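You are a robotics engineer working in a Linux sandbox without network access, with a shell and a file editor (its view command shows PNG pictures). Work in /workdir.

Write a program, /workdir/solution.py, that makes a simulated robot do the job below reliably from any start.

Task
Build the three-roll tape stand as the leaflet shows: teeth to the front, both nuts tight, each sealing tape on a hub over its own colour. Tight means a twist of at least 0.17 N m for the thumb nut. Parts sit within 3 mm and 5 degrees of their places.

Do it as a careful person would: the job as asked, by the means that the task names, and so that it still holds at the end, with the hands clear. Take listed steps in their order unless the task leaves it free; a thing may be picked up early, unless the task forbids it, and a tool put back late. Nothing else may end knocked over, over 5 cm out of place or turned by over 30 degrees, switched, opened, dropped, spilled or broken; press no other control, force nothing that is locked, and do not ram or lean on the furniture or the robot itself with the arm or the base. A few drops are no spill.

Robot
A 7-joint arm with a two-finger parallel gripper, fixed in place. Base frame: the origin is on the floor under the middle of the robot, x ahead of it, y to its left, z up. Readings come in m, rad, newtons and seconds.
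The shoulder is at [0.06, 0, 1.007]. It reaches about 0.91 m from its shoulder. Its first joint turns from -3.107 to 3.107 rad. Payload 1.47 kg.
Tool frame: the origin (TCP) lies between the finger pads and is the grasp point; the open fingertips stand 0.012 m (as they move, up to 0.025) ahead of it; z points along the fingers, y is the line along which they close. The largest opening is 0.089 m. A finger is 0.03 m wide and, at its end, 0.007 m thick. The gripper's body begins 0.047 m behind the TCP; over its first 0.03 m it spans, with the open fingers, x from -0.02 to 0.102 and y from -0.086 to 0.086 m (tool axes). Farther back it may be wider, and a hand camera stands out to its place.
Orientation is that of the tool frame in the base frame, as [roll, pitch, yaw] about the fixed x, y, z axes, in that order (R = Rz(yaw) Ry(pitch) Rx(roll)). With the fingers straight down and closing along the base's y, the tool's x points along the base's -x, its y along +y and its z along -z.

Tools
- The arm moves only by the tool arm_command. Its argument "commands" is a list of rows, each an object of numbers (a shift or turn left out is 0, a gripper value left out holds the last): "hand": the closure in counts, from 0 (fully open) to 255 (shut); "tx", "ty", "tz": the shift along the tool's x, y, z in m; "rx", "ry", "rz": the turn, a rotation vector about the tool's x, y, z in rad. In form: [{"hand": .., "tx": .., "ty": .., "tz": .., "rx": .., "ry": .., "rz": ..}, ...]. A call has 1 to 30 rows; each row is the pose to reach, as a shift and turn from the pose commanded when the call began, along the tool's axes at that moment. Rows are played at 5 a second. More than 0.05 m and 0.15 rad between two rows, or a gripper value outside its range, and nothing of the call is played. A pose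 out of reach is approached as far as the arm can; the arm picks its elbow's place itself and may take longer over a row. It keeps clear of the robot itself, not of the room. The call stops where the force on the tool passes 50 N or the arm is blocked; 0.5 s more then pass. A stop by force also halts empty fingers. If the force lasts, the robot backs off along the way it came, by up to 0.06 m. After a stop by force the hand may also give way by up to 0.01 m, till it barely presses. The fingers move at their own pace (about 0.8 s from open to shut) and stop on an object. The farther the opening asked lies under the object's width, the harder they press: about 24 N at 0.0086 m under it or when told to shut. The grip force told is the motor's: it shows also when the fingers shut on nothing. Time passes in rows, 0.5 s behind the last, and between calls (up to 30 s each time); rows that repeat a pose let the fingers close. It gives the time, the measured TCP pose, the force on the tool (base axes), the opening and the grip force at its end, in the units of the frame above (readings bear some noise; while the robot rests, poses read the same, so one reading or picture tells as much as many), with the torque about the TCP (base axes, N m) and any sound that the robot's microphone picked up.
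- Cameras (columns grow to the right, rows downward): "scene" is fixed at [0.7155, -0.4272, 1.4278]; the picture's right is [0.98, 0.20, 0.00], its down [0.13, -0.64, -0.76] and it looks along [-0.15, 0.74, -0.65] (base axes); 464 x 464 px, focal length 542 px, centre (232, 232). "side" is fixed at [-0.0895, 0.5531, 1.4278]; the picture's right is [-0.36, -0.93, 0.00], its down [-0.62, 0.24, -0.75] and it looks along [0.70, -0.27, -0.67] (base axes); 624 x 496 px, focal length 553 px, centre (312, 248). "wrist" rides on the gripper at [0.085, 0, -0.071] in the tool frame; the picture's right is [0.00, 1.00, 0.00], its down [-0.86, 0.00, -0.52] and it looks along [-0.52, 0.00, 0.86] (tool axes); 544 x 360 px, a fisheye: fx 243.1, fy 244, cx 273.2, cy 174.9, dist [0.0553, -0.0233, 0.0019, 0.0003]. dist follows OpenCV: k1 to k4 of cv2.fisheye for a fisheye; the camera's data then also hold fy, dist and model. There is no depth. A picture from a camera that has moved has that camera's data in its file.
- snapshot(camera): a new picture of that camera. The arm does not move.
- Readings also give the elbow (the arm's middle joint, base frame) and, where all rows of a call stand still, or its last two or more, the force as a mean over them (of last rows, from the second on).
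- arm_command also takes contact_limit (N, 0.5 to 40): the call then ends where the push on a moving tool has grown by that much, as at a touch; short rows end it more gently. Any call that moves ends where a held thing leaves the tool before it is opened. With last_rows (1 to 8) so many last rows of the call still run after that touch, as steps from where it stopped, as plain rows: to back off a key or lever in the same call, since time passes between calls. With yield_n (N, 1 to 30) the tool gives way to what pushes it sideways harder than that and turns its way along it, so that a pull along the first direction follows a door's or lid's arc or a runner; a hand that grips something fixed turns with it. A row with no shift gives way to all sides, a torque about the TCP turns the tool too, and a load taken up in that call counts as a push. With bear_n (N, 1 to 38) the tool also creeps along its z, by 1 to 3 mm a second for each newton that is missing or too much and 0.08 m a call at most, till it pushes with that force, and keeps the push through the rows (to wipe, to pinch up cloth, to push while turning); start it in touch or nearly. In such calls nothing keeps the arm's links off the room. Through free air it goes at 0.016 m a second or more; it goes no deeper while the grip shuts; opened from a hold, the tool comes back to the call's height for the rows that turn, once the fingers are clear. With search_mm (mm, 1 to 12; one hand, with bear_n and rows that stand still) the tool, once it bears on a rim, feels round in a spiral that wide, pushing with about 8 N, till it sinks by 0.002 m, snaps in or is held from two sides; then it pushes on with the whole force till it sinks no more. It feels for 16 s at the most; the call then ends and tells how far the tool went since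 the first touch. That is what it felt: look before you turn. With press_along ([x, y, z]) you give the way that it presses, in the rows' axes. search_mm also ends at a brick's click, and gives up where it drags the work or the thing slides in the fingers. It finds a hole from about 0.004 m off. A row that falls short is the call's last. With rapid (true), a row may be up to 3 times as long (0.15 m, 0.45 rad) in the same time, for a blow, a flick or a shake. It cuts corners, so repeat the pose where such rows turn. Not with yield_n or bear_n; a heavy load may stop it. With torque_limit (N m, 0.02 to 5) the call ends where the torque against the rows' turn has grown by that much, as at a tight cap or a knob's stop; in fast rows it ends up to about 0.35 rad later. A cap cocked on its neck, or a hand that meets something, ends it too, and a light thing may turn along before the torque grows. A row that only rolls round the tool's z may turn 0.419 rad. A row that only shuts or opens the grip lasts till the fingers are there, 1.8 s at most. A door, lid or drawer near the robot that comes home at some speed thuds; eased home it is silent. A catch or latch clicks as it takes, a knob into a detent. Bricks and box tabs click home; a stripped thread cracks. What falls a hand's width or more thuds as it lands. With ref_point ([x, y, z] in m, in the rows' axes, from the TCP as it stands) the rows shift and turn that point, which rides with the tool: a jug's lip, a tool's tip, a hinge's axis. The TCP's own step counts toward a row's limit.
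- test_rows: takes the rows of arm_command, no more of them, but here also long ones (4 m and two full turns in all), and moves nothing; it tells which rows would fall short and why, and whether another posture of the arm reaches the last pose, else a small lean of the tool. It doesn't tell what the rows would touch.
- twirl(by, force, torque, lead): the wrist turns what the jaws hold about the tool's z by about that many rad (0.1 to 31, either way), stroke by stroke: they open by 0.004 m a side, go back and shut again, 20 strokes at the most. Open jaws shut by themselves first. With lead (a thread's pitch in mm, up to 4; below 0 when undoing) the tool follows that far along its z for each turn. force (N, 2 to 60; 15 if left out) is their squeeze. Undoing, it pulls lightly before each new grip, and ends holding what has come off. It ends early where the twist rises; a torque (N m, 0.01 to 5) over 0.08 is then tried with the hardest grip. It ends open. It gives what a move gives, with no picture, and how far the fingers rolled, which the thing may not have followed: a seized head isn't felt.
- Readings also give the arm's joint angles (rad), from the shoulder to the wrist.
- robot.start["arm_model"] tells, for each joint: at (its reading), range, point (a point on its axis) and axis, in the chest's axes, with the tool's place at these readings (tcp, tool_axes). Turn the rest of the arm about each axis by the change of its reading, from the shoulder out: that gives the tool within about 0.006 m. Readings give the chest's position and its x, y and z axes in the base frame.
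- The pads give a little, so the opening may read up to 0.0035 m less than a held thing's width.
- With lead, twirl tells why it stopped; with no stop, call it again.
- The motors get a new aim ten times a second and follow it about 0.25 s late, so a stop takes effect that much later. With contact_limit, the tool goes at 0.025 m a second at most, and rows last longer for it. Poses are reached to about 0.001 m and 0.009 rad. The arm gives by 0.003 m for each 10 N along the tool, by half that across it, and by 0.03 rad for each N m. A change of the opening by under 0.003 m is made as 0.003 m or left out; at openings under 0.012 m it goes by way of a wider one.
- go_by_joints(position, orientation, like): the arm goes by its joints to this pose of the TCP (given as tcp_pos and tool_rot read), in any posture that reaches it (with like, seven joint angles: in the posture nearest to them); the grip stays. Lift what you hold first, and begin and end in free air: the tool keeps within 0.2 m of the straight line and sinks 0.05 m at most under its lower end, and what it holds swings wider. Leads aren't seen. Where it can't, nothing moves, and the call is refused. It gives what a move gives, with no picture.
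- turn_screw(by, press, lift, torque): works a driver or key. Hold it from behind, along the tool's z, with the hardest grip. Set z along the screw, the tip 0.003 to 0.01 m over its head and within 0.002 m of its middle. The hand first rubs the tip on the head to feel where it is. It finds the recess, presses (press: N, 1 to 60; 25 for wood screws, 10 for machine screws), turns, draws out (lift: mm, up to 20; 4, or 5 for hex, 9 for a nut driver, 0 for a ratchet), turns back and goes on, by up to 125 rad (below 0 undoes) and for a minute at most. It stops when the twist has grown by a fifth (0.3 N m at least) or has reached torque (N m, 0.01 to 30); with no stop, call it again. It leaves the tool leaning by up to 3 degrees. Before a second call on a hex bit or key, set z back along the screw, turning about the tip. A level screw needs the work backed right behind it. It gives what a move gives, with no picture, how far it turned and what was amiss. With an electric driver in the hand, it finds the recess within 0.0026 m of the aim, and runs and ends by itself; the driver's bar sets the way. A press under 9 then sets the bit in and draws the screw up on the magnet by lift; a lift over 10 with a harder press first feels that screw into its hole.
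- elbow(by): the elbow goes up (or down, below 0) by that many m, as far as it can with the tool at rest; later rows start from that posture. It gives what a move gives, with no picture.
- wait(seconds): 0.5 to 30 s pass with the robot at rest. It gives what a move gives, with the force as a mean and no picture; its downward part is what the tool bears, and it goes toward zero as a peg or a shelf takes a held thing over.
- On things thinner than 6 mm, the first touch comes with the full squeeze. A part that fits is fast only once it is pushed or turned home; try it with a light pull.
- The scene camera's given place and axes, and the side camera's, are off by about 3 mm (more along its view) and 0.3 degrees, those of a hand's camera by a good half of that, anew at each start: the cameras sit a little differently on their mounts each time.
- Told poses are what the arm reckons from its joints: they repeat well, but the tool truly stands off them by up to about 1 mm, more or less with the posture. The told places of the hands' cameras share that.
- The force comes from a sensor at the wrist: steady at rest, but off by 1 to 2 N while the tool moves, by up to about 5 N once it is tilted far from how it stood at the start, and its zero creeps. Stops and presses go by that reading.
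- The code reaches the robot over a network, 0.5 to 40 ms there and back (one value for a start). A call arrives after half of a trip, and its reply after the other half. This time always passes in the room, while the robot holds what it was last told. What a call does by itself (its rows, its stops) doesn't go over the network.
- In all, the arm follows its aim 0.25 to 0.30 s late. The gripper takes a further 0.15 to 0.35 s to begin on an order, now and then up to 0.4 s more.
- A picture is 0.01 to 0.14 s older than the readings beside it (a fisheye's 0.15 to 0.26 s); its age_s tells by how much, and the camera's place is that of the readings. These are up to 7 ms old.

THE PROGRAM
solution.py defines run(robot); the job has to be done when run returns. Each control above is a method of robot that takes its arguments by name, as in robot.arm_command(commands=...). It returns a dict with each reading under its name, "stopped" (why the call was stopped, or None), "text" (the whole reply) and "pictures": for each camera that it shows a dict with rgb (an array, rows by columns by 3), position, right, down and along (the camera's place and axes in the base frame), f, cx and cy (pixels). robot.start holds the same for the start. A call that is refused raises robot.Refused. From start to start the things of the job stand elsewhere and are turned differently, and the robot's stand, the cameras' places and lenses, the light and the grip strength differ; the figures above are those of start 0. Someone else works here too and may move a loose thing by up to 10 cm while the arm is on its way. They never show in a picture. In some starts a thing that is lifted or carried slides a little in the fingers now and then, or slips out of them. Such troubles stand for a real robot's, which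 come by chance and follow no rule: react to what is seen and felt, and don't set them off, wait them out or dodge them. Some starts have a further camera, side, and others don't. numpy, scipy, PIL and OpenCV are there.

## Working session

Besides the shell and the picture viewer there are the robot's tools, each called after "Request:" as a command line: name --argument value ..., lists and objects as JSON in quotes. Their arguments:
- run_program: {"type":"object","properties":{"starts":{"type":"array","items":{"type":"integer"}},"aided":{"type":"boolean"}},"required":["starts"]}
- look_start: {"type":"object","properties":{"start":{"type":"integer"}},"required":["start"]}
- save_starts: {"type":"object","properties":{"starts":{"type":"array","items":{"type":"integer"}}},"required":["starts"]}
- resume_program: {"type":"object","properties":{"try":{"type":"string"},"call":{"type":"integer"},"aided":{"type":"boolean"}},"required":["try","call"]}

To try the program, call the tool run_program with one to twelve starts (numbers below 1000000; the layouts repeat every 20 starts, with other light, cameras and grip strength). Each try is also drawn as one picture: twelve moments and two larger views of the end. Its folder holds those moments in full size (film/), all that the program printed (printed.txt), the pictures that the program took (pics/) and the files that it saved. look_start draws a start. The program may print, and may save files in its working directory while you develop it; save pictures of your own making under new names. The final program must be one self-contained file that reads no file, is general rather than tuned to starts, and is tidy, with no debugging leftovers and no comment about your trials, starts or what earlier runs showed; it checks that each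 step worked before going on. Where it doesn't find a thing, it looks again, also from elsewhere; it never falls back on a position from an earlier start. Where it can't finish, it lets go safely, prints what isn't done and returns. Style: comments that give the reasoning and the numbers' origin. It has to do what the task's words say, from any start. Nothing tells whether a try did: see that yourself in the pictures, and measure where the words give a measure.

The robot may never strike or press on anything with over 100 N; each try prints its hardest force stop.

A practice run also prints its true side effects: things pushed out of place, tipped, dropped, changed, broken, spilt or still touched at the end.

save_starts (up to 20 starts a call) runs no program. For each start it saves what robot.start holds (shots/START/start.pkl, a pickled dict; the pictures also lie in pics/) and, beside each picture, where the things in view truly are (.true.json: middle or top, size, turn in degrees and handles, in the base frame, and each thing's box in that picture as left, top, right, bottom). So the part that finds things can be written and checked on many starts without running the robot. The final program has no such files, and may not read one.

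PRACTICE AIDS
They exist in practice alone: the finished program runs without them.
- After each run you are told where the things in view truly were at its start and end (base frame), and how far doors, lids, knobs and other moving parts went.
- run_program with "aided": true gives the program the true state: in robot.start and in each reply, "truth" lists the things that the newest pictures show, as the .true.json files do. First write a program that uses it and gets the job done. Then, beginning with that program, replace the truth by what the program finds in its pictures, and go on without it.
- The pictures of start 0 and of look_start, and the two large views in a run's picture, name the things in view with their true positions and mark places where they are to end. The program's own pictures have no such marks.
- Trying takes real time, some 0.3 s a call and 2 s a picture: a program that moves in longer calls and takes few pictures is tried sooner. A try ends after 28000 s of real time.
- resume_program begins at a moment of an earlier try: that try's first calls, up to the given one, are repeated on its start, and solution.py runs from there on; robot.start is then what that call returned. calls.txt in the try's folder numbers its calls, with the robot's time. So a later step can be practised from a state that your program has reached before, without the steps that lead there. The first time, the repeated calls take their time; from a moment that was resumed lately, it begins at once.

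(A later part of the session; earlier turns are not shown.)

```bash
cd /workdir && cat src/c_vision.py
```

```text
# ---------------------------------------------------------------- seeing

class View:
    """A wrist picture. `mount` corrects the camera's told pose and is shared by all views."""

    def __init__(self, picture, tool, width, mount):
        self.rgb = picture["rgb"]
        self.smooth = cv2.GaussianBlur(self.rgb.astype(np.float32), (0, 0), 0.7)
        self.tool, self.width, self.mount = tool, width, mount
        self.fingers = fingers_shape(width)
        self.told = frame(1000 * np.array(picture["position"]), [picture[k] for k in ("right", "down", "along")])
        self.focal = np.array([picture["f"], picture["fy"]])
        self.centre = np.array([picture["cx"], picture["cy"]]) - 0.5  # OpenCV counts from a pixel's middle
        self.dist = np.r_[np.asarray(picture["dist"])[::-1], 1.0]

    @property
    def camera(self):
        return self.told @ self.mount

    def project(self, points, camera=None):
        """Pixels of points, by OpenCV's fisheye model."""
        local = place(inv(self.camera if camera is None else camera), points)
        radius = np.hypot(local[..., 0], local[..., 1]) + 1e-9
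        angle = np.arctan2(radius, local[..., 2]).clip(max=1.5)
        scale = angle * np.polyval(self.dist, angle ** 2) / radius
        return self.centre + self.focal * local[..., :2] * scale[..., None]

    def in_frame(self, pixels):
        """Inside the lens's circle and above the gripper's body, which fills the last 45 rows."""
        rows = pixels[..., 1]
        return ((np.linalg.norm(pixels - self.centre, axis=-1) < 1.05 * self.focal[0])
                & (rows > 4) & (rows < len(self.rgb) - 48))

    def sees(self, points, others=()):
        """Which points are in the frame and hidden neither by the fingers nor by other parts."""
        seen = self.in_frame(self.project(points))
        for shape, pose in [(self.fingers, self.tool), *others]:
            back = inv(pose)
            seen[seen] = ~shape.hides(place(back, self.camera[:3, 3]), place(back, points[seen]))
        return seen

    def sample(self, pixels):
        pixels = pixels.astype(np.float32)
        return cv2.remap(self.smooth, pixels[..., 0], pixels[..., 1], cv2.INTER_CUBIC)

    def match(self, shape, pose, reach, others=()):
        """Looks across each visible model edge, `reach` pixels each way, for an edge in the picture.

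        Returns the model points, the normals and pixels of what was found, and weights from 0 to 1.
        """
        points, tangents = shape.outline(place(inv(pose), self.camera[:3, 3]))
        if shape.name != "pads":
            seen = self.sees(place(pose, points), others)
            points, tangents = points[seen], tangents[seen]
        if not len(points):
            return points, np.zeros((0, 2)), np.zeros((0, 2)), np.zeros(0)
        pixels = self.project(place(pose, points))
        along = unit(self.project(place(pose, points + 0.1 * tangents)) - pixels)
        normals = along[:, ::-1] * (1, -1)
        offsets = np.arange(-reach - 1, reach + 1.01, 0.25)
        across = pixels[:, None] + normals[:, None] * offsets[:, None]
        strips = [self.sample(across + k * along[:, None]) for k in (-1.2, 0, 1.2)]
        profile = np.mean(strips, 0)
        level = profile.mean(2)[:, 2:-2] + 25
        slope = np.linalg.norm(profile[:, 4:] - profile[:, :-4], axis=2)
        # An edge that merely crosses the model's changes the picture along it as well.
        drift = np.linalg.norm(strips[2] - strips[0], axis=2)[:, 2:-2] / 2.4
        contrast = (slope - drift).clip(0) / level
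        weight = (contrast ** 2 / (contrast ** 2 + 0.045 ** 2))[:, 1:-1]
        peak = (slope[:, 1:-1] >= slope[:, 2:]) & (slope[:, 1:-1] >= slope[:, :-2])
        offsets = offsets[3:-3]
        merit = peak * weight * (0.6 + contrast[:, 1:-1].clip(max=0.4)) * np.exp(-(offsets / reach) ** 2)
        i, best = np.arange(len(points)), merit.argmax(1)
        a, b, c = slope[i, best], slope[i, best + 1], slope[i, best + 2]
        found = offsets[best] + 0.125 * ((a - c) / np.minimum(a - 2 * b + c, -1e-6)).clip(-1, 1)
        return points, normals, pixels + normals * found[:, None], (peak * weight)[i, best]

    def misses(self, pose, matches, camera=None):
        """How many pixels the matched model points lie beside their edges."""
        points, normals, found, _ = matches
        return ((self.project(place(pose, points), camera) - found) * normals).sum(1)

    def edge_map(self, centre, height, half, cell):
        """Edge directions (as doubled angles) on a level plane, and the weight of each cell."""
        ticks = np.arange(-half, half + 1) * cell
        xs, ys = np.meshgrid(centre[0] + ticks, centre[1] + ticks)
        points = np.dstack([xs, ys, np.full_like(xs, height)])
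        tone = np.log(self.sample(self.project(points)).clip(0) + 25)
        dx, dy = (cv2.Sobel(tone, cv2.CV_32F, *order, scale=0.125) for order in ((1, 0), (0, 1)))
        doubled = np.dstack([(dx * dx - dy * dy).sum(2), 2 * (dx * dy).sum(2)])
        sight = points - self.camera[:3, 3]
        footprint = np.linalg.norm(sight, axis=2) / self.focal[0]
        faint = 0.06 * np.minimum(cell / footprint, 1.5)
        edges = doubled / ((dx * dx + dy * dy).sum(2) + faint ** 2)[..., None]
        coarse = points[::3, ::3]
        seen = self.sees(coarse.reshape(-1, 3)).reshape(coarse.shape[:2]).astype(np.uint8)
        seen = cv2.resize(cv2.erode(seen, np.ones((2, 2))), xs.shape, interpolation=cv2.INTER_NEAREST)
        # Near and steep views show a level edge best.
        return edges, seen * (unit(sight)[..., 2] / footprint) ** 2


def search(views, shape, rest, centre, radius, yaws, cell, count):
    """The likeliest poses of a part within `radius` of `centre`: `rest`, turned by a yaw and shifted.

    The level edges that show from above are correlated with the pictures, each at its own height.
    """
    points, tangents = shape.outline(place(inv(rest), (0, 0, 1e5)))
    points, tangents = place(rest, points), tangents @ rest[:3, :3].T
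    level = abs(tangents[:, 2]) < 0.3
    points, tangents = points[level], tangents[level]
    size = int(np.linalg.norm(points[:, :2], axis=1).max() / cell) + 2
    span = int(radius / cell)
    layers = []
    storeys = np.round((points[:, 2] - points[:, 2].max()) / (2 * cell))
    for storey in np.unique(storeys):
        chosen = storeys == storey
        maps = [view.edge_map(centre, points[chosen, 2].mean(), span + size, cell) for view in views]
        total = sum(weight for _, weight in maps) + 1e-9
        edges = sum(edges * weight[..., None] for edges, weight in maps) / total[..., None]
        layers.append((chosen, cv2.GaussianBlur(edges.astype(np.float32), (0, 0), 0.6)))
    best = np.full((2 * span + 1,) * 2, -1.0)
    best_yaw = np.zeros_like(best)
    for yaw in yaws:
        cells = np.round(place(turn(Z, yaw), points)[:, :2] / cell).astype(int) + size
        doubled = 2 * (np.arctan2(tangents[:, 1], tangents[:, 0]) + yaw)
        wanted = -np.column_stack([np.cos(doubled), np.sin(doubled)]) / len(points)
        score = 0
        for chosen, edges in layers:
            template = np.zeros((2 * size + 1, 2 * size + 1, 2), np.float32)
            np.add.at(template, (cells[chosen, 1], cells[chosen, 0]), wanted[chosen])
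            score = score + cv2.matchTemplate(edges, template, cv2.TM_CCORR)
        best_yaw[score > best] = yaw
        best = np.maximum(best, score)
    peaks = np.argwhere(best == cv2.dilate(best, np.ones((7, 7))))
    peaks = peaks[np.argsort(-best[tuple(peaks.T)])[:count]]
    return [shift(*(centre[:2] + cell * (peak[::-1] - span))) @ turn(Z, best_yaw[tuple(peak)]) @ rest
            for peak in peaks]


def adjust(misses, weights, amounts, reach):
    """One robust Gauss-Newton step; the amounts are in units of their own uncertainty.

    Returns the new amounts and the support: the share of the visible edges that the pictures bear out.
    """
    now, ones = misses(amounts), np.eye(len(amounts))
    slopes = np.column_stack([(misses(amounts + 1e-3 * e) - now) / 1e-3 for e in ones])
    step = np.zeros(len(amounts))
    for _ in range(6):
        # Cauchy weights; neighbouring samples err alike, so each counts as good to a pixel only.
        trust = weights / (1 + ((now + slopes @ step) / (0.3 * reach)) ** 2)
        step = -np.linalg.solve(slopes.T @ (slopes * trust[:, None]) + ones, slopes.T @ (now * trust) + amounts)
    return amounts + step, np.mean(weights * np.exp(-((now + slopes @ step) / 0.9) ** 2))


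def refine(views, shape, pose, spread, others=(), reaches=(4, 2.5, 1.5, 1.5), axes=None):
    """Fits a pose to the edges in the views, and returns it with its support.

    `spread` says how far the given pose may be off (mm and rad, 0 for not at all) along and about
    the axes of the pose `axes`; these are the base frame's, at the part's origin, if left out.
    """
    axes = shift(*pose[:3, 3]) if axes is None else axes
    spread = np.asarray(spread, float)
    free = np.eye(6)[spread > 0] * spread
    amounts, support = np.zeros(len(free)), 0.0

    def moved(by):
        return axes @ nudge(by @ free) @ inv(axes) @ pose

    def misses(by):
        return np.concatenate([view.misses(moved(by), match) for view, match in zip(views, matches)])

    for reach in reaches:
        matches = [view.match(shape, moved(amounts), reach, others) for view in views]
        weights = np.concatenate([match[3] for match in matches])
        if len(weights) < 15:
            return pose, 0.0
        amounts, support = adjust(misses, weights, amounts, reach)
    return moved(amounts), support


def calibrate(views, base):
    """Finds how the camera truly sits on the gripper from views of the base and of the finger pads.

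    Sets the views' shared mount, and returns the base's pose and its support.
    """
    mount = views[0].mount
    seen = [refine([view], BASE, base, (5, 5, 3, 0.01, 0.01, 0.03), reaches=(7, 5, 3, 2, 1.5))[0] for view in views]
    on_base = [view.match(BASE, pose, 1.5) for view, pose in zip(views, seen)]
    # How far off may be: the mount, the base (the desk is level), and in each view the told
    # pose of the tool and the fingers, which have play along their closing line.
    spread = np.array([(2, 2, 2, 0.004, 0.004, 0.004), (10, 10, 10, 0, 0, 0.05)]
                      + [(0.3, 0.3, 0.3, 0.0005, 0.0005, 0.0005), (0, 0.6, 0, 0, 0, 0)] * len(views))
    amounts = np.zeros(np.count_nonzero(spread))

    def unpack(by):
        steps = spread.copy()
        steps[spread > 0] *= by
        return [nudge(step) for step in steps]

    def misses(by):
        seat, moved, *errors = unpack(by)
        return np.concatenate(
            [view.misses(base @ moved, match, view.tool @ error @ inv(view.tool) @ view.told @ seat)
             for view, match, error in zip(views, on_base, errors[::2])]
            + [view.misses(view.tool @ play, match, view.told @ seat)
               for view, match, play in zip(views, on_pads, errors[1::2])])

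    for reach in (8, 5, 3, 2, 1.5, 1.5):
        on_pads = [view.match(pads_shape(view.width), view.tool @ play, reach)
                   for view, play in zip(views, unpack(amounts)[3::2])]
        weights = np.concatenate([match[3] for match in on_base + on_pads])
        amounts, support = adjust(misses, weights, amounts, reach)
        mount[:] = unpack(amounts)[0]
    return base @ unpack(amounts)[1], support
```

```bash
cd /workdir && cat src/d_arm.py
```

```text
# ---------------------------------------------------------------- the arm

class Arm:
    """The robot's controls in mm, and a model of its joints to choose postures by."""

    def __init__(self, robot):
        self.robot = robot
        model = robot.start["arm_model"]
        chest = frame(1000 * np.array(robot.start["chest position"]), robot.start["chest axes"])
        self.at, self.limits = np.array(model["at"]), np.array(model["range"])
        self.pivots = place(chest, 1000 * np.array(model["point"]))
        self.axes = unit(np.array(model["axis"])) @ chest[:3, :3].T
        self.modelled = chest @ frame(1000 * np.array(model["tcp"]), model["tool_axes"])
        self.shoulder = self.pivots[0]
        self.mount = np.eye(4)
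        self.read(robot.start)

    def read(self, reply):
        self.pose = shift(*1000 * np.array(reply["tcp_pos"]))
        self.pose[:3, :3] = Rotation.from_euler("xyz", reply["tool_rot"]).as_matrix()
        self.aim = self.pose
        self.width = 1000 * reply["width"]
        self.force, self.torque = np.array(reply["ft_force"]), np.array(reply["wrist_torque"])
        self.joints = np.array(reply["joint angles"])
        self.stopped = reply["stopped"]
        return reply

    def reckon(self, joints):
        """The tool's pose at these joint angles, and how each joint shifts and turns it."""
        pose, axes, pivots = np.eye(4), [], []
        for angle, pivot, axis in zip(joints - self.at, self.pivots, self.axes):
            axes.append(pose[:3, :3] @ axis)
            pivots.append(place(pose, pivot))
            pose = pose @ shift(*pivot) @ turn(axis, angle) @ shift(*-pivot)
        pose = pose @ self.modelled
        return pose, np.hstack([np.cross(axes, pose[:3, 3] - pivots), axes]).T

    def solve(self, goal, joints):
        """Joint angles near the given ones that reach the goal; the third, the elbow's swivel, stays."""
        scale = np.repeat((1 / 300, 1), 3)  # a turn counts as its sweep at a forearm's length
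        for _ in range(25):
            pose, slopes = self.reckon(joints)
            miss = (gap(pose, goal).reshape(2, 3) @ pose[:3, :3].T).ravel() * scale
            if np.linalg.norm(miss) < 2e-3:
                return (joints + np.pi) % (2 * np.pi) - np.pi
            slopes = slopes * scale[:, None] * (1, 1, 0, 1, 1, 1, 1)
            step = slopes.T @ np.linalg.solve(slopes @ slopes.T + 1e-3 * np.eye(6), miss)
            joints = joints + step / max(1, abs(step).max() / 0.6)
        return None

    def strain(self, joints):
        """Grows near the joints' ends, as the elbow leaves its place on top, and as the wrist straightens."""
        if joints is None:
            return np.inf
        room = np.minimum(joints - self.limits[:, 0], self.limits[:, 1] - joints)
        if room.min() < 0.1:
            return np.inf
        return (12 * ((0.7 - room).clip(0) ** 2).sum() + joints[2] ** 2 + 0.1 * joints[4] ** 2
                + 6 * max(0.5 - abs(joints[5]), 0) ** 2)

    def posture(self, goal, then=(), near=False):
        """The easiest joint angles at the goal, from which the poses `then` follow; and their strain.

        With `near`, the way from the present angles counts as well.
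        """
        azimuth = self.azimuth(goal)
        twists = (0, -1.5, 1.5) if goal[2, 2] > -0.8 else (0,)
        seeds = [np.array([azimuth - swivel / 2, 0.2, swivel, 1.3, twist, 1.0, azimuth - heading(goal)])
                 for swivel in (0, -0.5, 0.5, -1.0, 1.0) for twist in twists]
        best, least = None, np.inf
        for seed in seeds + near * [self.joints]:
            if seed[2] ** 2 > least:
                continue
            chain = [self.solve(goal, seed)]
            for pose in then:
                if chain[-1] is not None:
                    joints = self.solve(pose, chain[-1])
                    chain.append(joints if joints is None or abs(joints - chain[-1]).max() < 1.5 else None)
            strain = max(map(self.strain, chain))
            if near and strain < least:
                strain += 0.05 * ((chain[0] - self.joints) ** 2).sum()
            if strain < least:
                best, least = chain[0], strain
        return best, least

    def azimuth(self, pose):
        return np.arctan2(*(pose[:3, 3] - self.shoulder)[1::-1])

    def travel(self, goal, then=()):
        """Goes by the joints through free air, in stages that keep within 20 mm of the straight line."""
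        end, _ = self.posture(goal, then, near=True)
        if end is None:
            raise Trouble("a pose is out of reach")
        start, origin = self.joints, self.pose[:3, 3]
        stray = np.linalg.norm(self.reckon((start + end) / 2)[0][:3, 3] - (origin + goal[:3, 3]) / 2)
        stages = int(np.sqrt(stray / 20)) + 1
        for share in np.arange(1, stages + 1) / stages:
            like = start + share * (end - start)
            stage = goal.copy() if share == 1 else self.reckon(like)[0]
            stage[:3, 3] = origin + share * (goal[:3, 3] - origin)
            self.read(self.robot.go_by_joints(
                position=(stage[:3, 3] / 1000).tolist(), like=like.tolist(),
                orientation=Rotation.from_matrix(stage[:3, :3]).as_euler("xyz").tolist()))
            if self.stopped:
                raise Trouble(f"the arm was stopped on its way: {self.stopped}")

    def play(self, poses, opening=None, **options):
        """Plays one row for each pose."""
        rows = []
        for pose in poses:
            step = gap(self.aim, pose) / np.repeat((1000, 1), 3)
            rows.append(dict(zip(("tx", "ty", "tz", "rx", "ry", "rz"), step.round(4).tolist())))
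            if opening is not None:
                rows[-1]["hand"] = round(np.clip(255 * (1 - opening / 89.5), 0, 255))
        reply = self.read(self.robot.arm_command(commands=rows, **options))
        # Rows count from the pose commanded, which the motors only meet to 1 mm and 0.009 rad.
        off = gap(poses[-1], self.pose)
        if not self.stopped and np.linalg.norm(off[:3]) < 1.5 and np.linalg.norm(off[3:]) < 0.012:
            self.aim = poses[-1]
        return reply

    def line(self, goal, pace):
        step = gap(self.aim, goal)
        n = int(max(np.linalg.norm(step[:3]) / pace, np.linalg.norm(step[3:]) / 0.1)) + 1
        return [self.aim @ nudge(step * k / n) for k in range(1, n + 1)]

    def move(self, goal, pace=25.0, opening=None):
        """Goes straight to the goal through free air, `pace` mm a row."""
        poses = self.line(goal, pace) + [goal]
        for first in range(0, len(poses), 30):
            self.play(poses[first:first + 30], opening)
            if self.stopped:
                raise Trouble(f"the arm was stopped: {self.stopped}")

    def feel(self, goal, limit=4.0):
        """Goes slowly toward the goal till something pushes back. Returns the mm that were left."""
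        poses = self.line(goal, 3.0) + [goal]
        for first in range(0, len(poses), 30):
            self.play(poses[first:first + 30], contact_limit=limit)
            if self.stopped:
                break
        return np.linalg.norm(goal[:3, 3] - self.pose[:3, 3])

    def jaws(self, opening):
        self.play([self.aim], opening)

    def rest(self):
        """Waits half a second and returns the torque about the TCP."""
        aim = self.aim
        self.read(self.robot.wait(seconds=0.5))
        self.aim = aim
        return self.torque

    def look(self):
        self.rest()  # a picture is up to 0.26 s old
        return View(self.robot.snapshot(camera="wrist")["pictures"]["wrist"], self.pose, self.width, self.mount)
```

```bash
cd /workdir && cat src/e_job.py
```

```text
# ---------------------------------------------------------------- the job

class Part:
    def __init__(self, shape, pose):
        self.shape, self.pose = shape, pose
        self.seat = None  # its pose on the base, once it is fitted


def pinch(point, yaw, lean, width, inset):
    """The tool pose whose pads take a thing `width` thick at `point`.

    The camera's side faces `yaw` and rises with `lean`. The point lies `inset` mm inside
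    the pads: from their lower side edge (15 is the middle), and from their tip.
    """
    return (shift(*point) @ turn(Z, yaw * DEG) @ DOWN @ turn(Y, lean * DEG)
            @ shift(15 - inset[0], 0, inset[1] - tip_reach(width)))


def backed(tool, by):
    return tool @ shift(z=-by)


def crowding(room):
    """A cost that is slight for a near miss and prohibitive for a collision."""
    return max(10 - room, 0) / 20 + max(2 - room, 0) * 2


class Job:
    def __init__(self, robot):
        self.arm = Arm(robot)
        self.parts, self.base = [], None
        self.held, self.grip = None, None  # the part in the fingers, and its pose in the tool frame

    def of(self, shape):
        return [part for part in self.parts if part.shape is shape]

    def others(self, *parts):
        return [(other.shape, other.pose) for other in self.parts if other not in parts]

    @property
    def desk(self):
        return self.base.pose[2, 3]

    # ------------------------------------------------------------ moving about

    def lowest(self, tool):
        """The height of the lowest point of the hand and what it holds."""
        corners = hand_shape(self.arm.width).corners
        if self.held:
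            corners = np.vstack([corners, place(self.grip, self.held.shape.corners)])
        return place(tool, corners)[:, 2].min()

    def aloft(self, tool):
        """The pose straight above, 25 mm clear of the finished stand, which is 90 mm high."""
        return shift(z=max(self.desk + 115 - self.lowest(tool), 0)) @ tool

    def go(self, goal, then=(), opening=None):
        """Up, across and down to the goal, in a posture from which the poses `then` can follow."""
        arm = self.arm
        if self.aloft(arm.pose)[2, 3] > arm.pose[2, 3] + 3:
            arm.move(self.aloft(arm.aim))
        arm.travel(self.aloft(goal), [goal, *then])
        arm.move(goal, opening=opening)

    def look(self):
        view = self.arm.look()
        if self.held:
            self.held.pose = view.tool @ self.grip
        return view

    def room(self, tool, width, *spared):
        """How many mm the hand keeps from the desk and from all parts but the spared ones."""
        hand = hand_shape(width)
        corners = place(tool, hand.corners)
        return min(corners[:, 2].min() - self.desk,
                   *(min(hand.clearance(place(inv(tool) @ pose, np.vstack([shape.points, shape.corners]))),
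                         shape.clearance(place(inv(pose), corners)))
                     for shape, pose in self.others(*spared)))

    def choose(self, part, grasps, opening, ends=()):
        """Of (cost, grasp) pairs, the grasp that leaves the hand room and the arm at ease.

        The arm has to reach it where the part lies, and with the part at the best of `ends`.
        """
        best, least = None, np.inf
        ranked = [(cost + crowding(self.room(part.pose @ grasp, opening, part)), i)
                  for i, (cost, grasp) in enumerate(grasps)]
        for cost, i in sorted(ranked):
            grasp = grasps[i][1]
            if cost < least:
                cost += self.arm.posture(self.aloft(part.pose @ grasp), [part.pose @ grasp])[1]
            if cost < least and ends:
                cost += min(self.arm.posture(self.aloft(end @ grasp), [end @ grasp])[1] for end in ends)
            if cost < least:
                best, least = grasp, cost
        if best is None:
            raise Trouble(f"the {part.shape.name} is out of reach")
        print("choose", part.shape.name, round(least, 2), round(self.room(part.pose @ best, opening, part), 1), np.degrees(np.arccos(-best[2, 2])).round())
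        return best

    # ------------------------------------------------------------ keeping track

    def track(self, part, views, spread=2.0):
        """Refits a part that rests where it was last seen. Returns the support."""
        turning = 0 if part.shape in (NUT, HUB, TAPE) else spread / 100
        pose, support = refine(views, part.shape, part.pose, (spread, spread, 1.0, 0, 0, turning), self.others(part),
                               reaches=(6, 4, 2.5, 1.5, 1.5) if spread > 2 else (3, 2, 1.5))
        print("track", part.shape.name, (gap(part.pose, pose) * [1, 1, 1, 1e3, 1e3, 1e3]).round(1), round(support, 2))
        part.pose = pose
        for fitted in self.parts:
            if fitted.seat is not None:
                fitted.pose = self.base.pose @ fitted.seat
        return support

    def regrip(self, view):
        part = self.held
        pose, support = refine([view], part.shape, view.tool @ self.grip, (1.0, 1.0, 1.0, 0.005, 0.01, 0.01), axes=view.tool)
        print("held", part.shape.name, (gap(view.tool @ self.grip, pose) * [1, 1, 1, 1e3, 1e3, 1e3]).round(1), round(support, 2), self.arm.width)
        part.pose, self.grip = pose, inv(view.tool) @ pose

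    # ------------------------------------------------------------ picking and placing

    def pick(self, part, grasp, opening, width):
        arm = self.arm
        self.go(shift(z=10) @ backed(part.pose @ grasp, 60), [part.pose @ grasp], opening)
        first = self.look()
        self.track(part, [first], 5)
        arm.move(shift(z=5) @ backed(part.pose @ grasp, 25))
        self.track(part, [first, self.look()])
        left = arm.feel(part.pose @ grasp, 6)
        print("pick left", round(left, 1), arm.force)
        arm.jaws(0)
        self.held, self.grip = part, inv(arm.pose) @ part.pose
        print("closed", arm.width, arm.force, arm.torque)
        arm.move(shift(z=15) @ arm.aim, 5)
        arm.move(self.aloft(arm.aim))
        self.regrip(self.look())

    def tool_for(self, pose):
        return pose @ inv(self.grip)

    def line_up(self, seat, above, target):
        """Brings the held part to `above` mm over its seat on the target, by what the camera sees."""
        view = self.look()
        self.track(target, [view])
        self.regrip(view)
        self.arm.move(self.tool_for(target.pose @ shift(z=above) @ seat), 15)
        print("  off", (gap(target.pose @ shift(z=above) @ seat, self.arm.pose @ self.grip) * [1, 1, 1, 1e3, 1e3, 1e3]).round(1))

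    def let_go(self, opening):
        self.held.pose = self.arm.pose @ self.grip
        self.arm.jaws(opening)
        self.held = None
        self.arm.move(shift(z=20) @ self.arm.aim, 10)

    def sink(self, goal, bear=6.0):
        arm = self.arm
        arm.feel(shift(z=-1.5) @ goal)
        left = arm.pose[2, 3] - goal[2, 3]
        print("  left", round(left, 1), arm.force, arm.torque)
        if left > 2:
            down = (-arm.pose[2, :3]).tolist()
            reply = arm.play([arm.aim] * 3, bear_n=bear, search_mm=3, press_along=down)
            print("  search", reply["stopped"], reply.get("the tool went since the first touch"))
            left = arm.pose[2, 3] - goal[2, 3]
            print("  left", round(left, 1), arm.force, (gap(goal, arm.pose) * [1, 1, 1, 1e3, 1e3, 1e3]).round(1))
        return left

    def verify(self, part, seat):
        self.arm.move(shift(z=30) @ self.arm.aim)
        view = self.look()
        self.track(self.base, [view])
        pose, support = refine([view], part.shape, self.base.pose @ seat, (1, 1, 2, 0.01, 0.01, 0.01), self.others(part))
        print("verify", part.shape.name, (gap(self.base.pose @ seat, pose) * [1, 1, 1, 1e3, 1e3, 1e3]).round(1), round(support, 2))
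        part.seat, part.pose = seat, self.base.pose @ seat

    # ------------------------------------------------------------ the steps

    def meet_base(self):
        """Views from around the base calibrate the camera."""
        centre, views = self.base.pose[:3, 3], []
        azimuth = self.arm.azimuth(self.base.pose)
        for yaw, lean, opening in ((-100, 10, 89), (0, 31, 50), (100, 10, 89)):
            tool = turn(Z, azimuth + yaw * DEG) @ DOWN @ turn(Y, lean * DEG)
            self.go(shift(*centre) @ shift(z=30) @ tool @ shift(15, 0, -95), opening=opening)
            views.append(self.look())
        self.base.pose, support = calibrate(views, self.base.pose)
        print("mount", (gap(np.eye(4), self.arm.mount) * [1, 1, 1, 1e3, 1e3, 1e3]).round(1), round(support, 2))

    def draw_base(self):
        """With upright fingers the arm reaches 724 mm; the base comes nearer if a stud lies beyond 690."""
        arm, base = self.arm, self.base
        spots = [(x, y, 0) for x in (-STUD_X, STUD_X) for y in (STUD_Y, 0)]

        def farthest(pose):
            return np.linalg.norm((place(pose, spots) - arm.shoulder)[:, :2], axis=1).max()

        if farthest(base.pose) < 690:
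            return
        points = np.vstack([place(pose, shape.points) for shape, pose in self.others(base)]) * (1, 1, 0) + (0, 0, self.desk + 10)

        def cost(step):
            pose = base.pose @ nudge(step)
            return (np.hypot(*step[:2]) + 100 * abs(step[5]) + 20 * max(farthest(pose) - 680, 0)
                    + 5 * max(35 - BASE.clearance(place(inv(pose), points)), 0))

        ticks = range(-120, 121, 15)
        step = min(((x, y, 0, 0, 0, yaw * DEG) for x in ticks for y in ticks for yaw in range(-45, 46, 15)
                    if farthest(base.pose @ nudge((x, y, 0, 0, 0, yaw * DEG))) < 690), key=cost)
        goal = base.pose @ nudge(step)
        print("draw", step, farthest(base.pose), farthest(goal), BASE.clearance(place(inv(goal), points)))
        grasps = [(lean / 20, pinch((0, 0, BASE_TOP), yaw, lean, 29, (15, 6 - lean / 4))) for yaw in (90, -90) for lean in (0, 10)]
        grasp = self.choose(base, grasps, 35, [goal])
        self.go(shift(z=70) @ base.pose @ grasp, [base.pose @ grasp, goal @ grasp], 35)
        self.track(base, [self.look()], 5)
        arm.move(shift(z=15) @ base.pose @ grasp)
        print("  left", arm.feel(base.pose @ grasp))
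        arm.jaws(0)
        arm.move(shift(z=6) @ arm.aim, 2)
        arm.move(shift(z=6) @ goal @ grasp, 8)
        arm.move(goal @ grasp, 2)
        arm.jaws(35)
        base.pose = goal
        arm.move(shift(z=70) @ arm.aim)
        self.track(base, [self.look()], 5)

    def fit_plate(self, plate, x):
        seat = shift(x, 0, SLOT_FLOOR)
        grasps = [(lean / 20, pinch((0, 2, 42), yaw, lean, 12, (15, 14))) for yaw in (90, -90) for lean in (0, 12, 24)]
        self.pick(plate, self.choose(plate, grasps, 26, [self.base.pose @ seat]), 26, 12)
        self.go(self.tool_for(self.base.pose @ shift(z=45) @ seat), [self.tool_for(self.base.pose @ seat)])
        self.line_up(seat, 14, self.base)
        self.line_up(seat, 11, self.base)
        self.sink(self.tool_for(self.base.pose @ seat))
        self.let_go(24)
        self.verify(plate, seat)

    def fit_rod(self, rod):
        seat = shift(0, ROD_Y, ROD_Z)
        seats = [seat, seat @ turn(Z, np.pi)]
        grasps = [(0, pinch((0, 0, 0), yaw, 45, 8, (4.5, 4.5))) for yaw in (0, 180)]
        grasp = self.choose(rod, grasps, 24, [self.base.pose @ s for s in seats])
        seat = min(seats, key=lambda s: self.arm.posture(self.base.pose @ s @ grasp)[1])
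        self.pick(rod, grasp, 24, 8)
        self.go(self.tool_for(self.base.pose @ shift(z=45) @ seat), [self.tool_for(self.base.pose @ seat)])
        self.line_up(seat, 25, self.base)
        self.line_up(seat, 14, self.base)
        print("  left", self.arm.feel(self.tool_for(self.base.pose @ shift(z=1) @ seat)), self.arm.force)
        self.let_go(16)
        self.verify(rod, seat)

    def fit_bar(self, bar):
        seat = shift(0, STUD_Y, POST_TOP)
        grasps = [(0, pinch((0, 0, 4), yaw, 0, 20, (15, 2.5))) for yaw in (0, 180)]
        self.pick(bar, self.choose(bar, grasps, 34, [self.base.pose @ seat]), 34, 20)
        self.go(self.tool_for(self.base.pose @ shift(z=50) @ seat), [self.tool_for(self.base.pose @ seat)])
        self.line_up(seat, 25, self.base)
        self.line_up(seat, 22, self.base)
        self.sink(self.tool_for(self.base.pose @ seat))
        self.let_go(27)
        self.verify(bar, seat)

    def fit_nut(self, nut, x):
        seat = shift(x, STUD_Y, POST_TOP + 8)
        grasps = [(0, pinch((0, 0, 14), yaw, 0, 24, (15, 5.5))) for yaw in range(0, 360, 30)]
        self.pick(nut, self.choose(nut, grasps, 40), 40, 24)
        seat = min((seat @ turn(Z, yaw * DEG) for yaw in range(0, 360, 30)),
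                   key=lambda s: abs(self.arm.posture(self.tool_for(self.base.pose @ s))[0][6]))
        self.go(self.tool_for(self.base.pose @ shift(z=45) @ seat), [self.tool_for(self.base.pose @ seat)])
        self.line_up(seat, 17, self.base)
        self.line_up(seat, 14, self.base)
        arm = self.arm
        goal = self.tool_for(self.base.pose @ seat)
        self.sink(shift(z=5) @ goal, 4)
        for _ in range(3):
            reply = arm.read(arm.robot.twirl(by=31, torque=0.2, lead=0.8))
            print("  twirl", reply["stopped"], reply["fingers rolled"], gap(goal, arm.pose).round(1), arm.width)
            if arm.stopped:
                break
        zero = np.mean([arm.rest()[2] for _ in range(3)])
        arm.jaws(0)
        for k in range(10):
            arm.play([arm.aim @ turn(Z, 0.025 * k) for k in (1, 2, 3)])
            twist = [arm.torque[2] - zero, arm.rest()[2] - zero]
            print("  twist", np.round(twist, 2), arm.width, arm.force)
            if min(twist) > 0.2:
                break
        self.let_go(34)
        self.verify(nut, seat)

    def fit_hub(self, hub, tape):
        grasps = [(abs(lean - 30) / 30, pinch((0, 0, 0.75), yaw, lean, 31, (7 * np.sin(lean * DEG) + 1, 7 * np.cos(lean * DEG))))
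                  for yaw in range(0, 360, 20) for lean in (30, 45)]
        grasp = self.choose(hub, grasps, 45, [shift(*tape.pose[:3, 3] - hub.pose[:3, 3]) @ shift(z=10) @ hub.pose])
        tape.pose[:3, :3] = hub.pose[:3, :3]
        self.pick(hub, grasp, 45, 31)
        seat = np.eye(4)
        self.go(self.tool_for(tape.pose @ shift(z=55)), [self.tool_for(tape.pose)])
        self.track(tape, [self.look()], 5)
        self.line_up(seat, 38, tape)
        self.line_up(seat, 27, tape)
        print("  left", self.arm.feel(self.tool_for(tape.pose)), self.arm.force)
        self.let_go(40)
        self.arm.move(shift(z=20) @ self.arm.aim)
        view = self.look()
        hub.pose = tape.pose.copy()
        self.track(tape, [view])
        self.track(hub, [view])

    def fit_roll(self, tape, hub, x):
        self.parts.remove(hub)
        azimuth = (self.arm.azimuth(tape.pose) - heading(tape.pose)) / DEG
        # The pads' upper front corner, which will be lowest in the stand, goes 9 mm past the roll's axis.
        grasps = [(0.1 * (5 - below), turn(Z, (azimuth + yaw) * DEG) @ pinch((9, 0, -below), 0, 60, 58, (30, 0)))
                  for yaw in range(-75, 76, 10) for below in (5, 2, -1, -4)]
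        grasp = self.choose(tape, grasps, 70)
        self.pick(tape, grasp, 70, 58)
        # In the stand the roll's axis points to the right, and the way the fingers came from points up.
        ahead = unit(grasp[:3, 2] * (1, 1, 0))
        seat = shift(x + 12 - 0.75, AXLE_Y, AXLE_Z) @ inv(frame((0, 0, 0), [Z, np.cross(-ahead, Z), -ahead]))
        goal = self.tool_for(self.base.pose @ shift(z=55) @ seat)
        over = self.aloft(goal @ turn(Y, 30 * DEG))
        self.arm.travel(self.aloft(shift(*over[:3, 3]) @ turn(Z, heading(self.arm.aim)) @ DOWN))
        self.arm.travel(over, [goal, self.tool_for(self.base.pose @ seat)])
        self.arm.move(goal)
        self.line_up(seat, 40, self.base)
        self.line_up(seat, 22, self.base)
        print("  left", self.arm.feel(self.tool_for(self.base.pose @ seat)), self.arm.force)
        self.let_go(66)
        self.verify(tape, seat)

    def build(self):
        self.survey()
        self.meet_base()
        self.draw_base()
        for plate, x in zip(self.of(PLATE), SLOTS):
            self.fit_plate(plate, x)
        self.fit_rod(self.of(ROD)[0])
        self.fit_bar(self.of(BAR)[0])
        for nut, x in zip(self.of(NUT), (-STUD_X, STUD_X)):
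            self.fit_nut(nut, x)
        for tape, x in zip(self.of(TAPE), BAYS):
            hub = min(self.of(HUB), key=lambda hub: apart(hub.pose, tape.pose))
            self.fit_hub(hub, tape)
            self.fit_roll(tape, hub, x)
```

```bash
cd /workdir && cat dev/rec.py dev/show.py dev/calls.py dev/lay.py dev/t1.py dev/mont.py; ls runs; ls shots/0 shots/0/pics; ls runs/016_start4; nproc; free -g
```

```text
"""Development recorder: keeps every view and every fit of a run."""
import sys,pickle,json
sys.path.insert(0,'/workdir/dev')
import numpy as np
import main as M
LOG={'views':[],'fits':[],'calls':[]}
def install(robot):
    init=M.View.__init__
    def vinit(s,picture,tool,width,mount):
        init(s,picture,tool,width,mount); s.n=len(LOG['views'])
        LOG['views'].append(dict(picture=picture,tool=tool.copy(),width=width,mount=mount.copy()))
    M.View.__init__=vinit
    ref=M.refine
    def refine(views,shape,pose,*a,**k):
        p,q=ref(views,shape,pose,*a,**k)
        LOG['fits'].append(dict(views=[v.n for v in views],shape=shape.name,before=pose.copy(),after=p.copy(),support=q,mount=views[0].mount.copy()))
        return p,q
    M.refine=refine
class Spy:
    def __init__(s,r): s.r=r; s.start=r.start; s.Refused=r.Refused; s.truth=None
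    def __getattr__(s,n):
        def f(**k):
            try: d=getattr(s.r,n)(**k)
            except s.r.Refused as e:
                LOG['calls'].append((n,k,{'refused':str(e)},len(LOG['views'])));print('REFUSED',n,e,k if n!='arm_command' else '');raise
            LOG['calls'].append((n,k,{a:b for a,b in d.items() if a not in('pictures','text')},len(LOG['views'])))
            new=set(d)-KNOWN
            for a in new:
                if not a.startswith('stopped in'): print('NEWKEY',len(LOG['calls']),n,a,d[a])
            return d
        return f
KNOWN={'taken','stopped','text','t','tcp_pos','tool_rot','ft_force','wrist_torque','width','grasp_force','joint angles','elbow','chest position','chest axes','pictures','truth','mean force','fingers rolled','strokes',"joints allow a turn about the tool's z of",'the tool went since the first touch'}
def save(): pickle.dump(LOG,open('log.pkl','wb'))
def truth_parts(start):
    from lay import things
    return things(start%20)
def which_layout(robot):
    for s in range(20):
        d=pickle.load(open(f'/workdir/shots/{s}/start.pkl','rb'))
        if np.allclose(d['pictures']['scene']['position'],robot.start['pictures']['scene']['position'],atol=0.015): return s
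def tpose(t,dz=0):
    return M.shift(t['centre'][0]*1000,t['centre'][1]*1000,t['foot_top_z'][0]*1000+dz)@M.turn(M.Z,t['yaw']*M.DEG)
def truth_survey(job,T):
    for t in T:
        n=t['name']
        sh={'tape stand base':(M.BASE,0),'cheek plate':(M.PLATE,0),'guide rod':(M.ROD,8),'tear bar':(M.BAR,0),'thumb nut':(M.NUT,0),'roll hub':(M.HUB,32),'sealing tape':(M.TAPE,24)}.get(n)
        if sh: job.parts.append(M.Part(sh[0],tpose(t,sh[1])))
    job.base=job.of(M.BASE)[0]
    tp=sorted(job.of(M.TAPE),key=lambda p:np.hypot(p.pose[0,3]-60,p.pose[1,3]))
    job.parts=[p for p in job.parts if p.shape is not M.TAPE]+[tp[1],tp[2],tp[0]]
    a,b=tp[0].pose[:3,3],tp[2].pose[:3,3]
    job.parts.append(M.Part(M.RAILS,M.shift(*(a+b)[:2]/2,730)@M.turn(M.Z,np.arctan2(*(b-a)[1::-1]))))
from main import *
import pickle,sys,glob
from mont import mont
np.set_printoptions(precision=2,suppress=True,linewidth=200)
SH={s.name:s for s in (BASE,PLATE,ROD,BAR,NUT,HUB,TAPE,RACK)}
def load(run):
    return pickle.load(open(glob.glob(f'/workdir/runs/{run}*/log.pkl')[0],'rb'))
def getview(L,i,mount=None):
    d=L['views'][i];return View(d['picture'],d['tool'],d['width'],d['mount'].copy() if mount is None else mount)
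def draw(v,items,sc=2,box=(40,0,504,312),gain=1.0):
    im=cv2.resize((v.rgb[:,:,::-1]*gain).clip(0,255).astype(np.uint8),None,fx=sc,fy=sc,interpolation=cv2.INTER_CUBIC)
    for sh,p,col in items:
        P,_=sh.outline(place(inv(p),v.camera[:3,3]));P=place(p,P)
        if sh.name!='pads':P=P[v.sees(P)]
        for u in v.project(P): cv2.circle(im,tuple((((u+.5)*sc-.5)*8).astype(int).tolist()),8 if sc>2 else 6,col,-1,cv2.LINE_AA,3)
    x0,y0,x1,y1=[int(b*sc) for b in box];return im[y0:y1,x0:x1]
def byview(L,i,sc=2,box=(40,0,504,312),gain=1.3,only_last=True):
    F=[f for f in L['fits'] if i in f['views']]
    v=getview(L,i,F[-1]['mount'] if F else None)
    if only_last:
        G=[]
        for f in F: G=[g for g in G if g['shape']!=f['shape'] or apart(g['after'],f['after'])>10]+[f]
        F=G
    im=np.ascontiguousarray(draw(v,[(SH[f['shape']],f['after'],(0,255,255) if f['shape']=='base' else (0,255,0)) for f in F if f['shape'] in SH],sc,box,gain))
    cv2.putText(im,f"{i} "+' '.join('%.2f'%f['support'] for f in F)[:60],(5,18),0,.55,(255,255,255),2);return im
if __name__=='__main__':
    L=load(sys.argv[1]);cols=int(sys.argv[2]);sc=float(sys.argv[3])
    cv2.imwrite('/workdir/v/a.png',mont([byview(L,int(i),sc) for i in sys.argv[4:]],cols))
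from show import *
L=load(sys.argv[1]);a,b=int(sys.argv[2]),int(sys.argv[3])
for i,(n,k,d,nv) in enumerate(L['calls'],1):
    if a<=i<=b:
        if n=='snapshot':
            print(i,'snap view',nv,[(t['centre'],t['yaw'],t['tilt']) for t in d.get('truth',[]) if len(sys.argv)>4 and sys.argv[4] in t['name']]);continue
        if 'refused' in d: print(i,n,d,k);continue
        r=k.get('commands',[{}]);
        print(i,n[:6],len(r),'h',r[-1].get('hand'),{x:y for x,y in k.items() if x not in('commands','position','orientation','like','seconds')},d['t'],np.array(d['tcp_pos'])*1000,'w%.1f g%.0f'%(d['width']*1000,d['grasp_force']),d['ft_force'],np.round(d['joint angles'],1).tolist() if n[0]=='g' else '',(d['stopped'] or '')[:50],{x:y for x,y in d.items() if 'sound' in x or 'heard' in x})
import json,glob,numpy as np
def things(s):
    T={}
    for f in glob.glob(f'/workdir/shots/{s}/pics/*.true.json'):
        for t in json.load(open(f))['things']: T[t['name'],tuple(t['centre'])]=t
    return list(T.values())
if __name__=='__main__':
  for s in range(20):
    T=things(s);o=[]
    for n in ('tape stand base','cheek plate','guide rod','tear bar','thumb nut','roll hub','sealing tape'):
        L=[t for t in T if t['name']==n]
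        r=[np.hypot(t['centre'][0]-.06,t['centre'][1])*1000 for t in L];az=np.mean([np.degrees(np.arctan2(t['centre'][1],t['centre'][0]-.06)) for t in L])
        o.append(f"{n.split()[-1]}{len(L)} {min(r):.0f}-{max(r):.0f}@{az:.0f}"+(f"y{(L[0]['yaw']-az+180)%360-180:.0f}" if n in('tape stand base','cheek plate','tear bar','sealing tape') else ''))
    print(s,' '.join(o))
from main import *
import pickle,time
def view(f,mount=np.eye(4)):
    d=pickle.load(open(f,'rb'));s=d['state'];T=shift(*1000*np.array(s['tcp_pos']));T[:3,:3]=Rotation.from_euler('xyz',s['tool_rot']).as_matrix()
    return View(d['pictures']['wrist'],T,s['width']*1000,mount)
if __name__=='__main__':
  for s in (4,13,9,18):
    V=[view(f'../runs/007_start{s}/survey{i}.pkl') for i in range(3)];T=pickle.load(open(f'../runs/007_start{s}/truth.pkl','rb'))
    c=np.array([500.,100]);rad=500
    for sh,name,z,yaws,n in ((BASE,'tape stand base',0,np.arange(0,360,4),3),(RACK,'cheek plate',0,np.arange(0,180,4),3),(BAR,'tear bar',16,np.arange(0,360,3),3),(ROD,'guide rod',20,np.arange(0,180,3),4),(NUT,'thumb nut',0,[0],8),(HUB,'roll hub',38,[0],8),(TAPE,'sealing tape',49,[0],6),(LEAFLET,'',0,np.arange(0,360,2),3)):
        t0=time.time();C=search(V,sh,shift(z=730+z),c,rad,np.array(yaws)*DEG,2.5,n);o=[]
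        tr=np.array([t['centre'][:2] for t in T if t['name']==name])*1000
        if sh is RACK: tr=tr.mean(0)[None]
        for p in C:
            p,q=refine(V,sh,p,[5,5,1,0,0,.05],reaches=(2.5,1.5,1.5))
            o.append('%.2f/%.0f'%(q,np.linalg.norm(tr-p[:2,3],axis=1).min()) if len(tr) else '%.2f %s %.0f'%(q,p[:2,3].round(),heading(p)/DEG))
            if sh is BASE and len(o)==1:c=p[:2,3];rad=450
        print(s,sh.name,' '.join(o),'%.1fs'%(time.time()-t0))
import sys,pickle,cv2,numpy as np
def mont(ims,cols,scale=1.0):
    ims=[cv2.resize(i,None,fx=scale,fy=scale,interpolation=cv2.INTER_CUBIC) if scale!=1 else i for i in ims]
    while len(ims)%cols: ims.append(np.zeros_like(ims[0]))
    return np.vstack([np.hstack(ims[i:i+cols]) for i in range(0,len(ims),cols)])
if __name__=='__main__':
    d=sys.argv[1]; cols=int(sys.argv[2]); sc=float(sys.argv[3])
    ims=[pickle.load(open(f'{d}/{n}.pkl','rb'))['pictures']['wrist']['rgb'][:300,40:504,::-1] for n in sys.argv[4:]]
    cv2.imwrite('v/a.png',mont(ims,cols,sc))
002_start3
003_start3
004_start3
005_start3
006_start3
007_start13
007_start18
007_start4
007_start9
008_start8
009_start13
009_start16
009_start18
009_start6
010_start6
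011_start6
012_start6
013_start6
014_start6
015_start13
015_start3
015_start8
016_start0
016_start1
016_start10
016_start2
016_start4
016_start5
016_start7
016_start9
shots/0:
pics
start.pkl

shots/0/pics:
000_scene.json
000_scene.png
000_scene.true.json
000_side.json
000_side.png
000_side.true.json
000_wrist.json
000_wrist.png
000_wrist.true.json
calls.txt
film
film.png
log.pkl
log.txt
pics
printed.txt
solution.py
2
               total        used        free      shared  buff/cache   available
Mem:               3           0           2           0           0           3
Swap:              0           0           0
```

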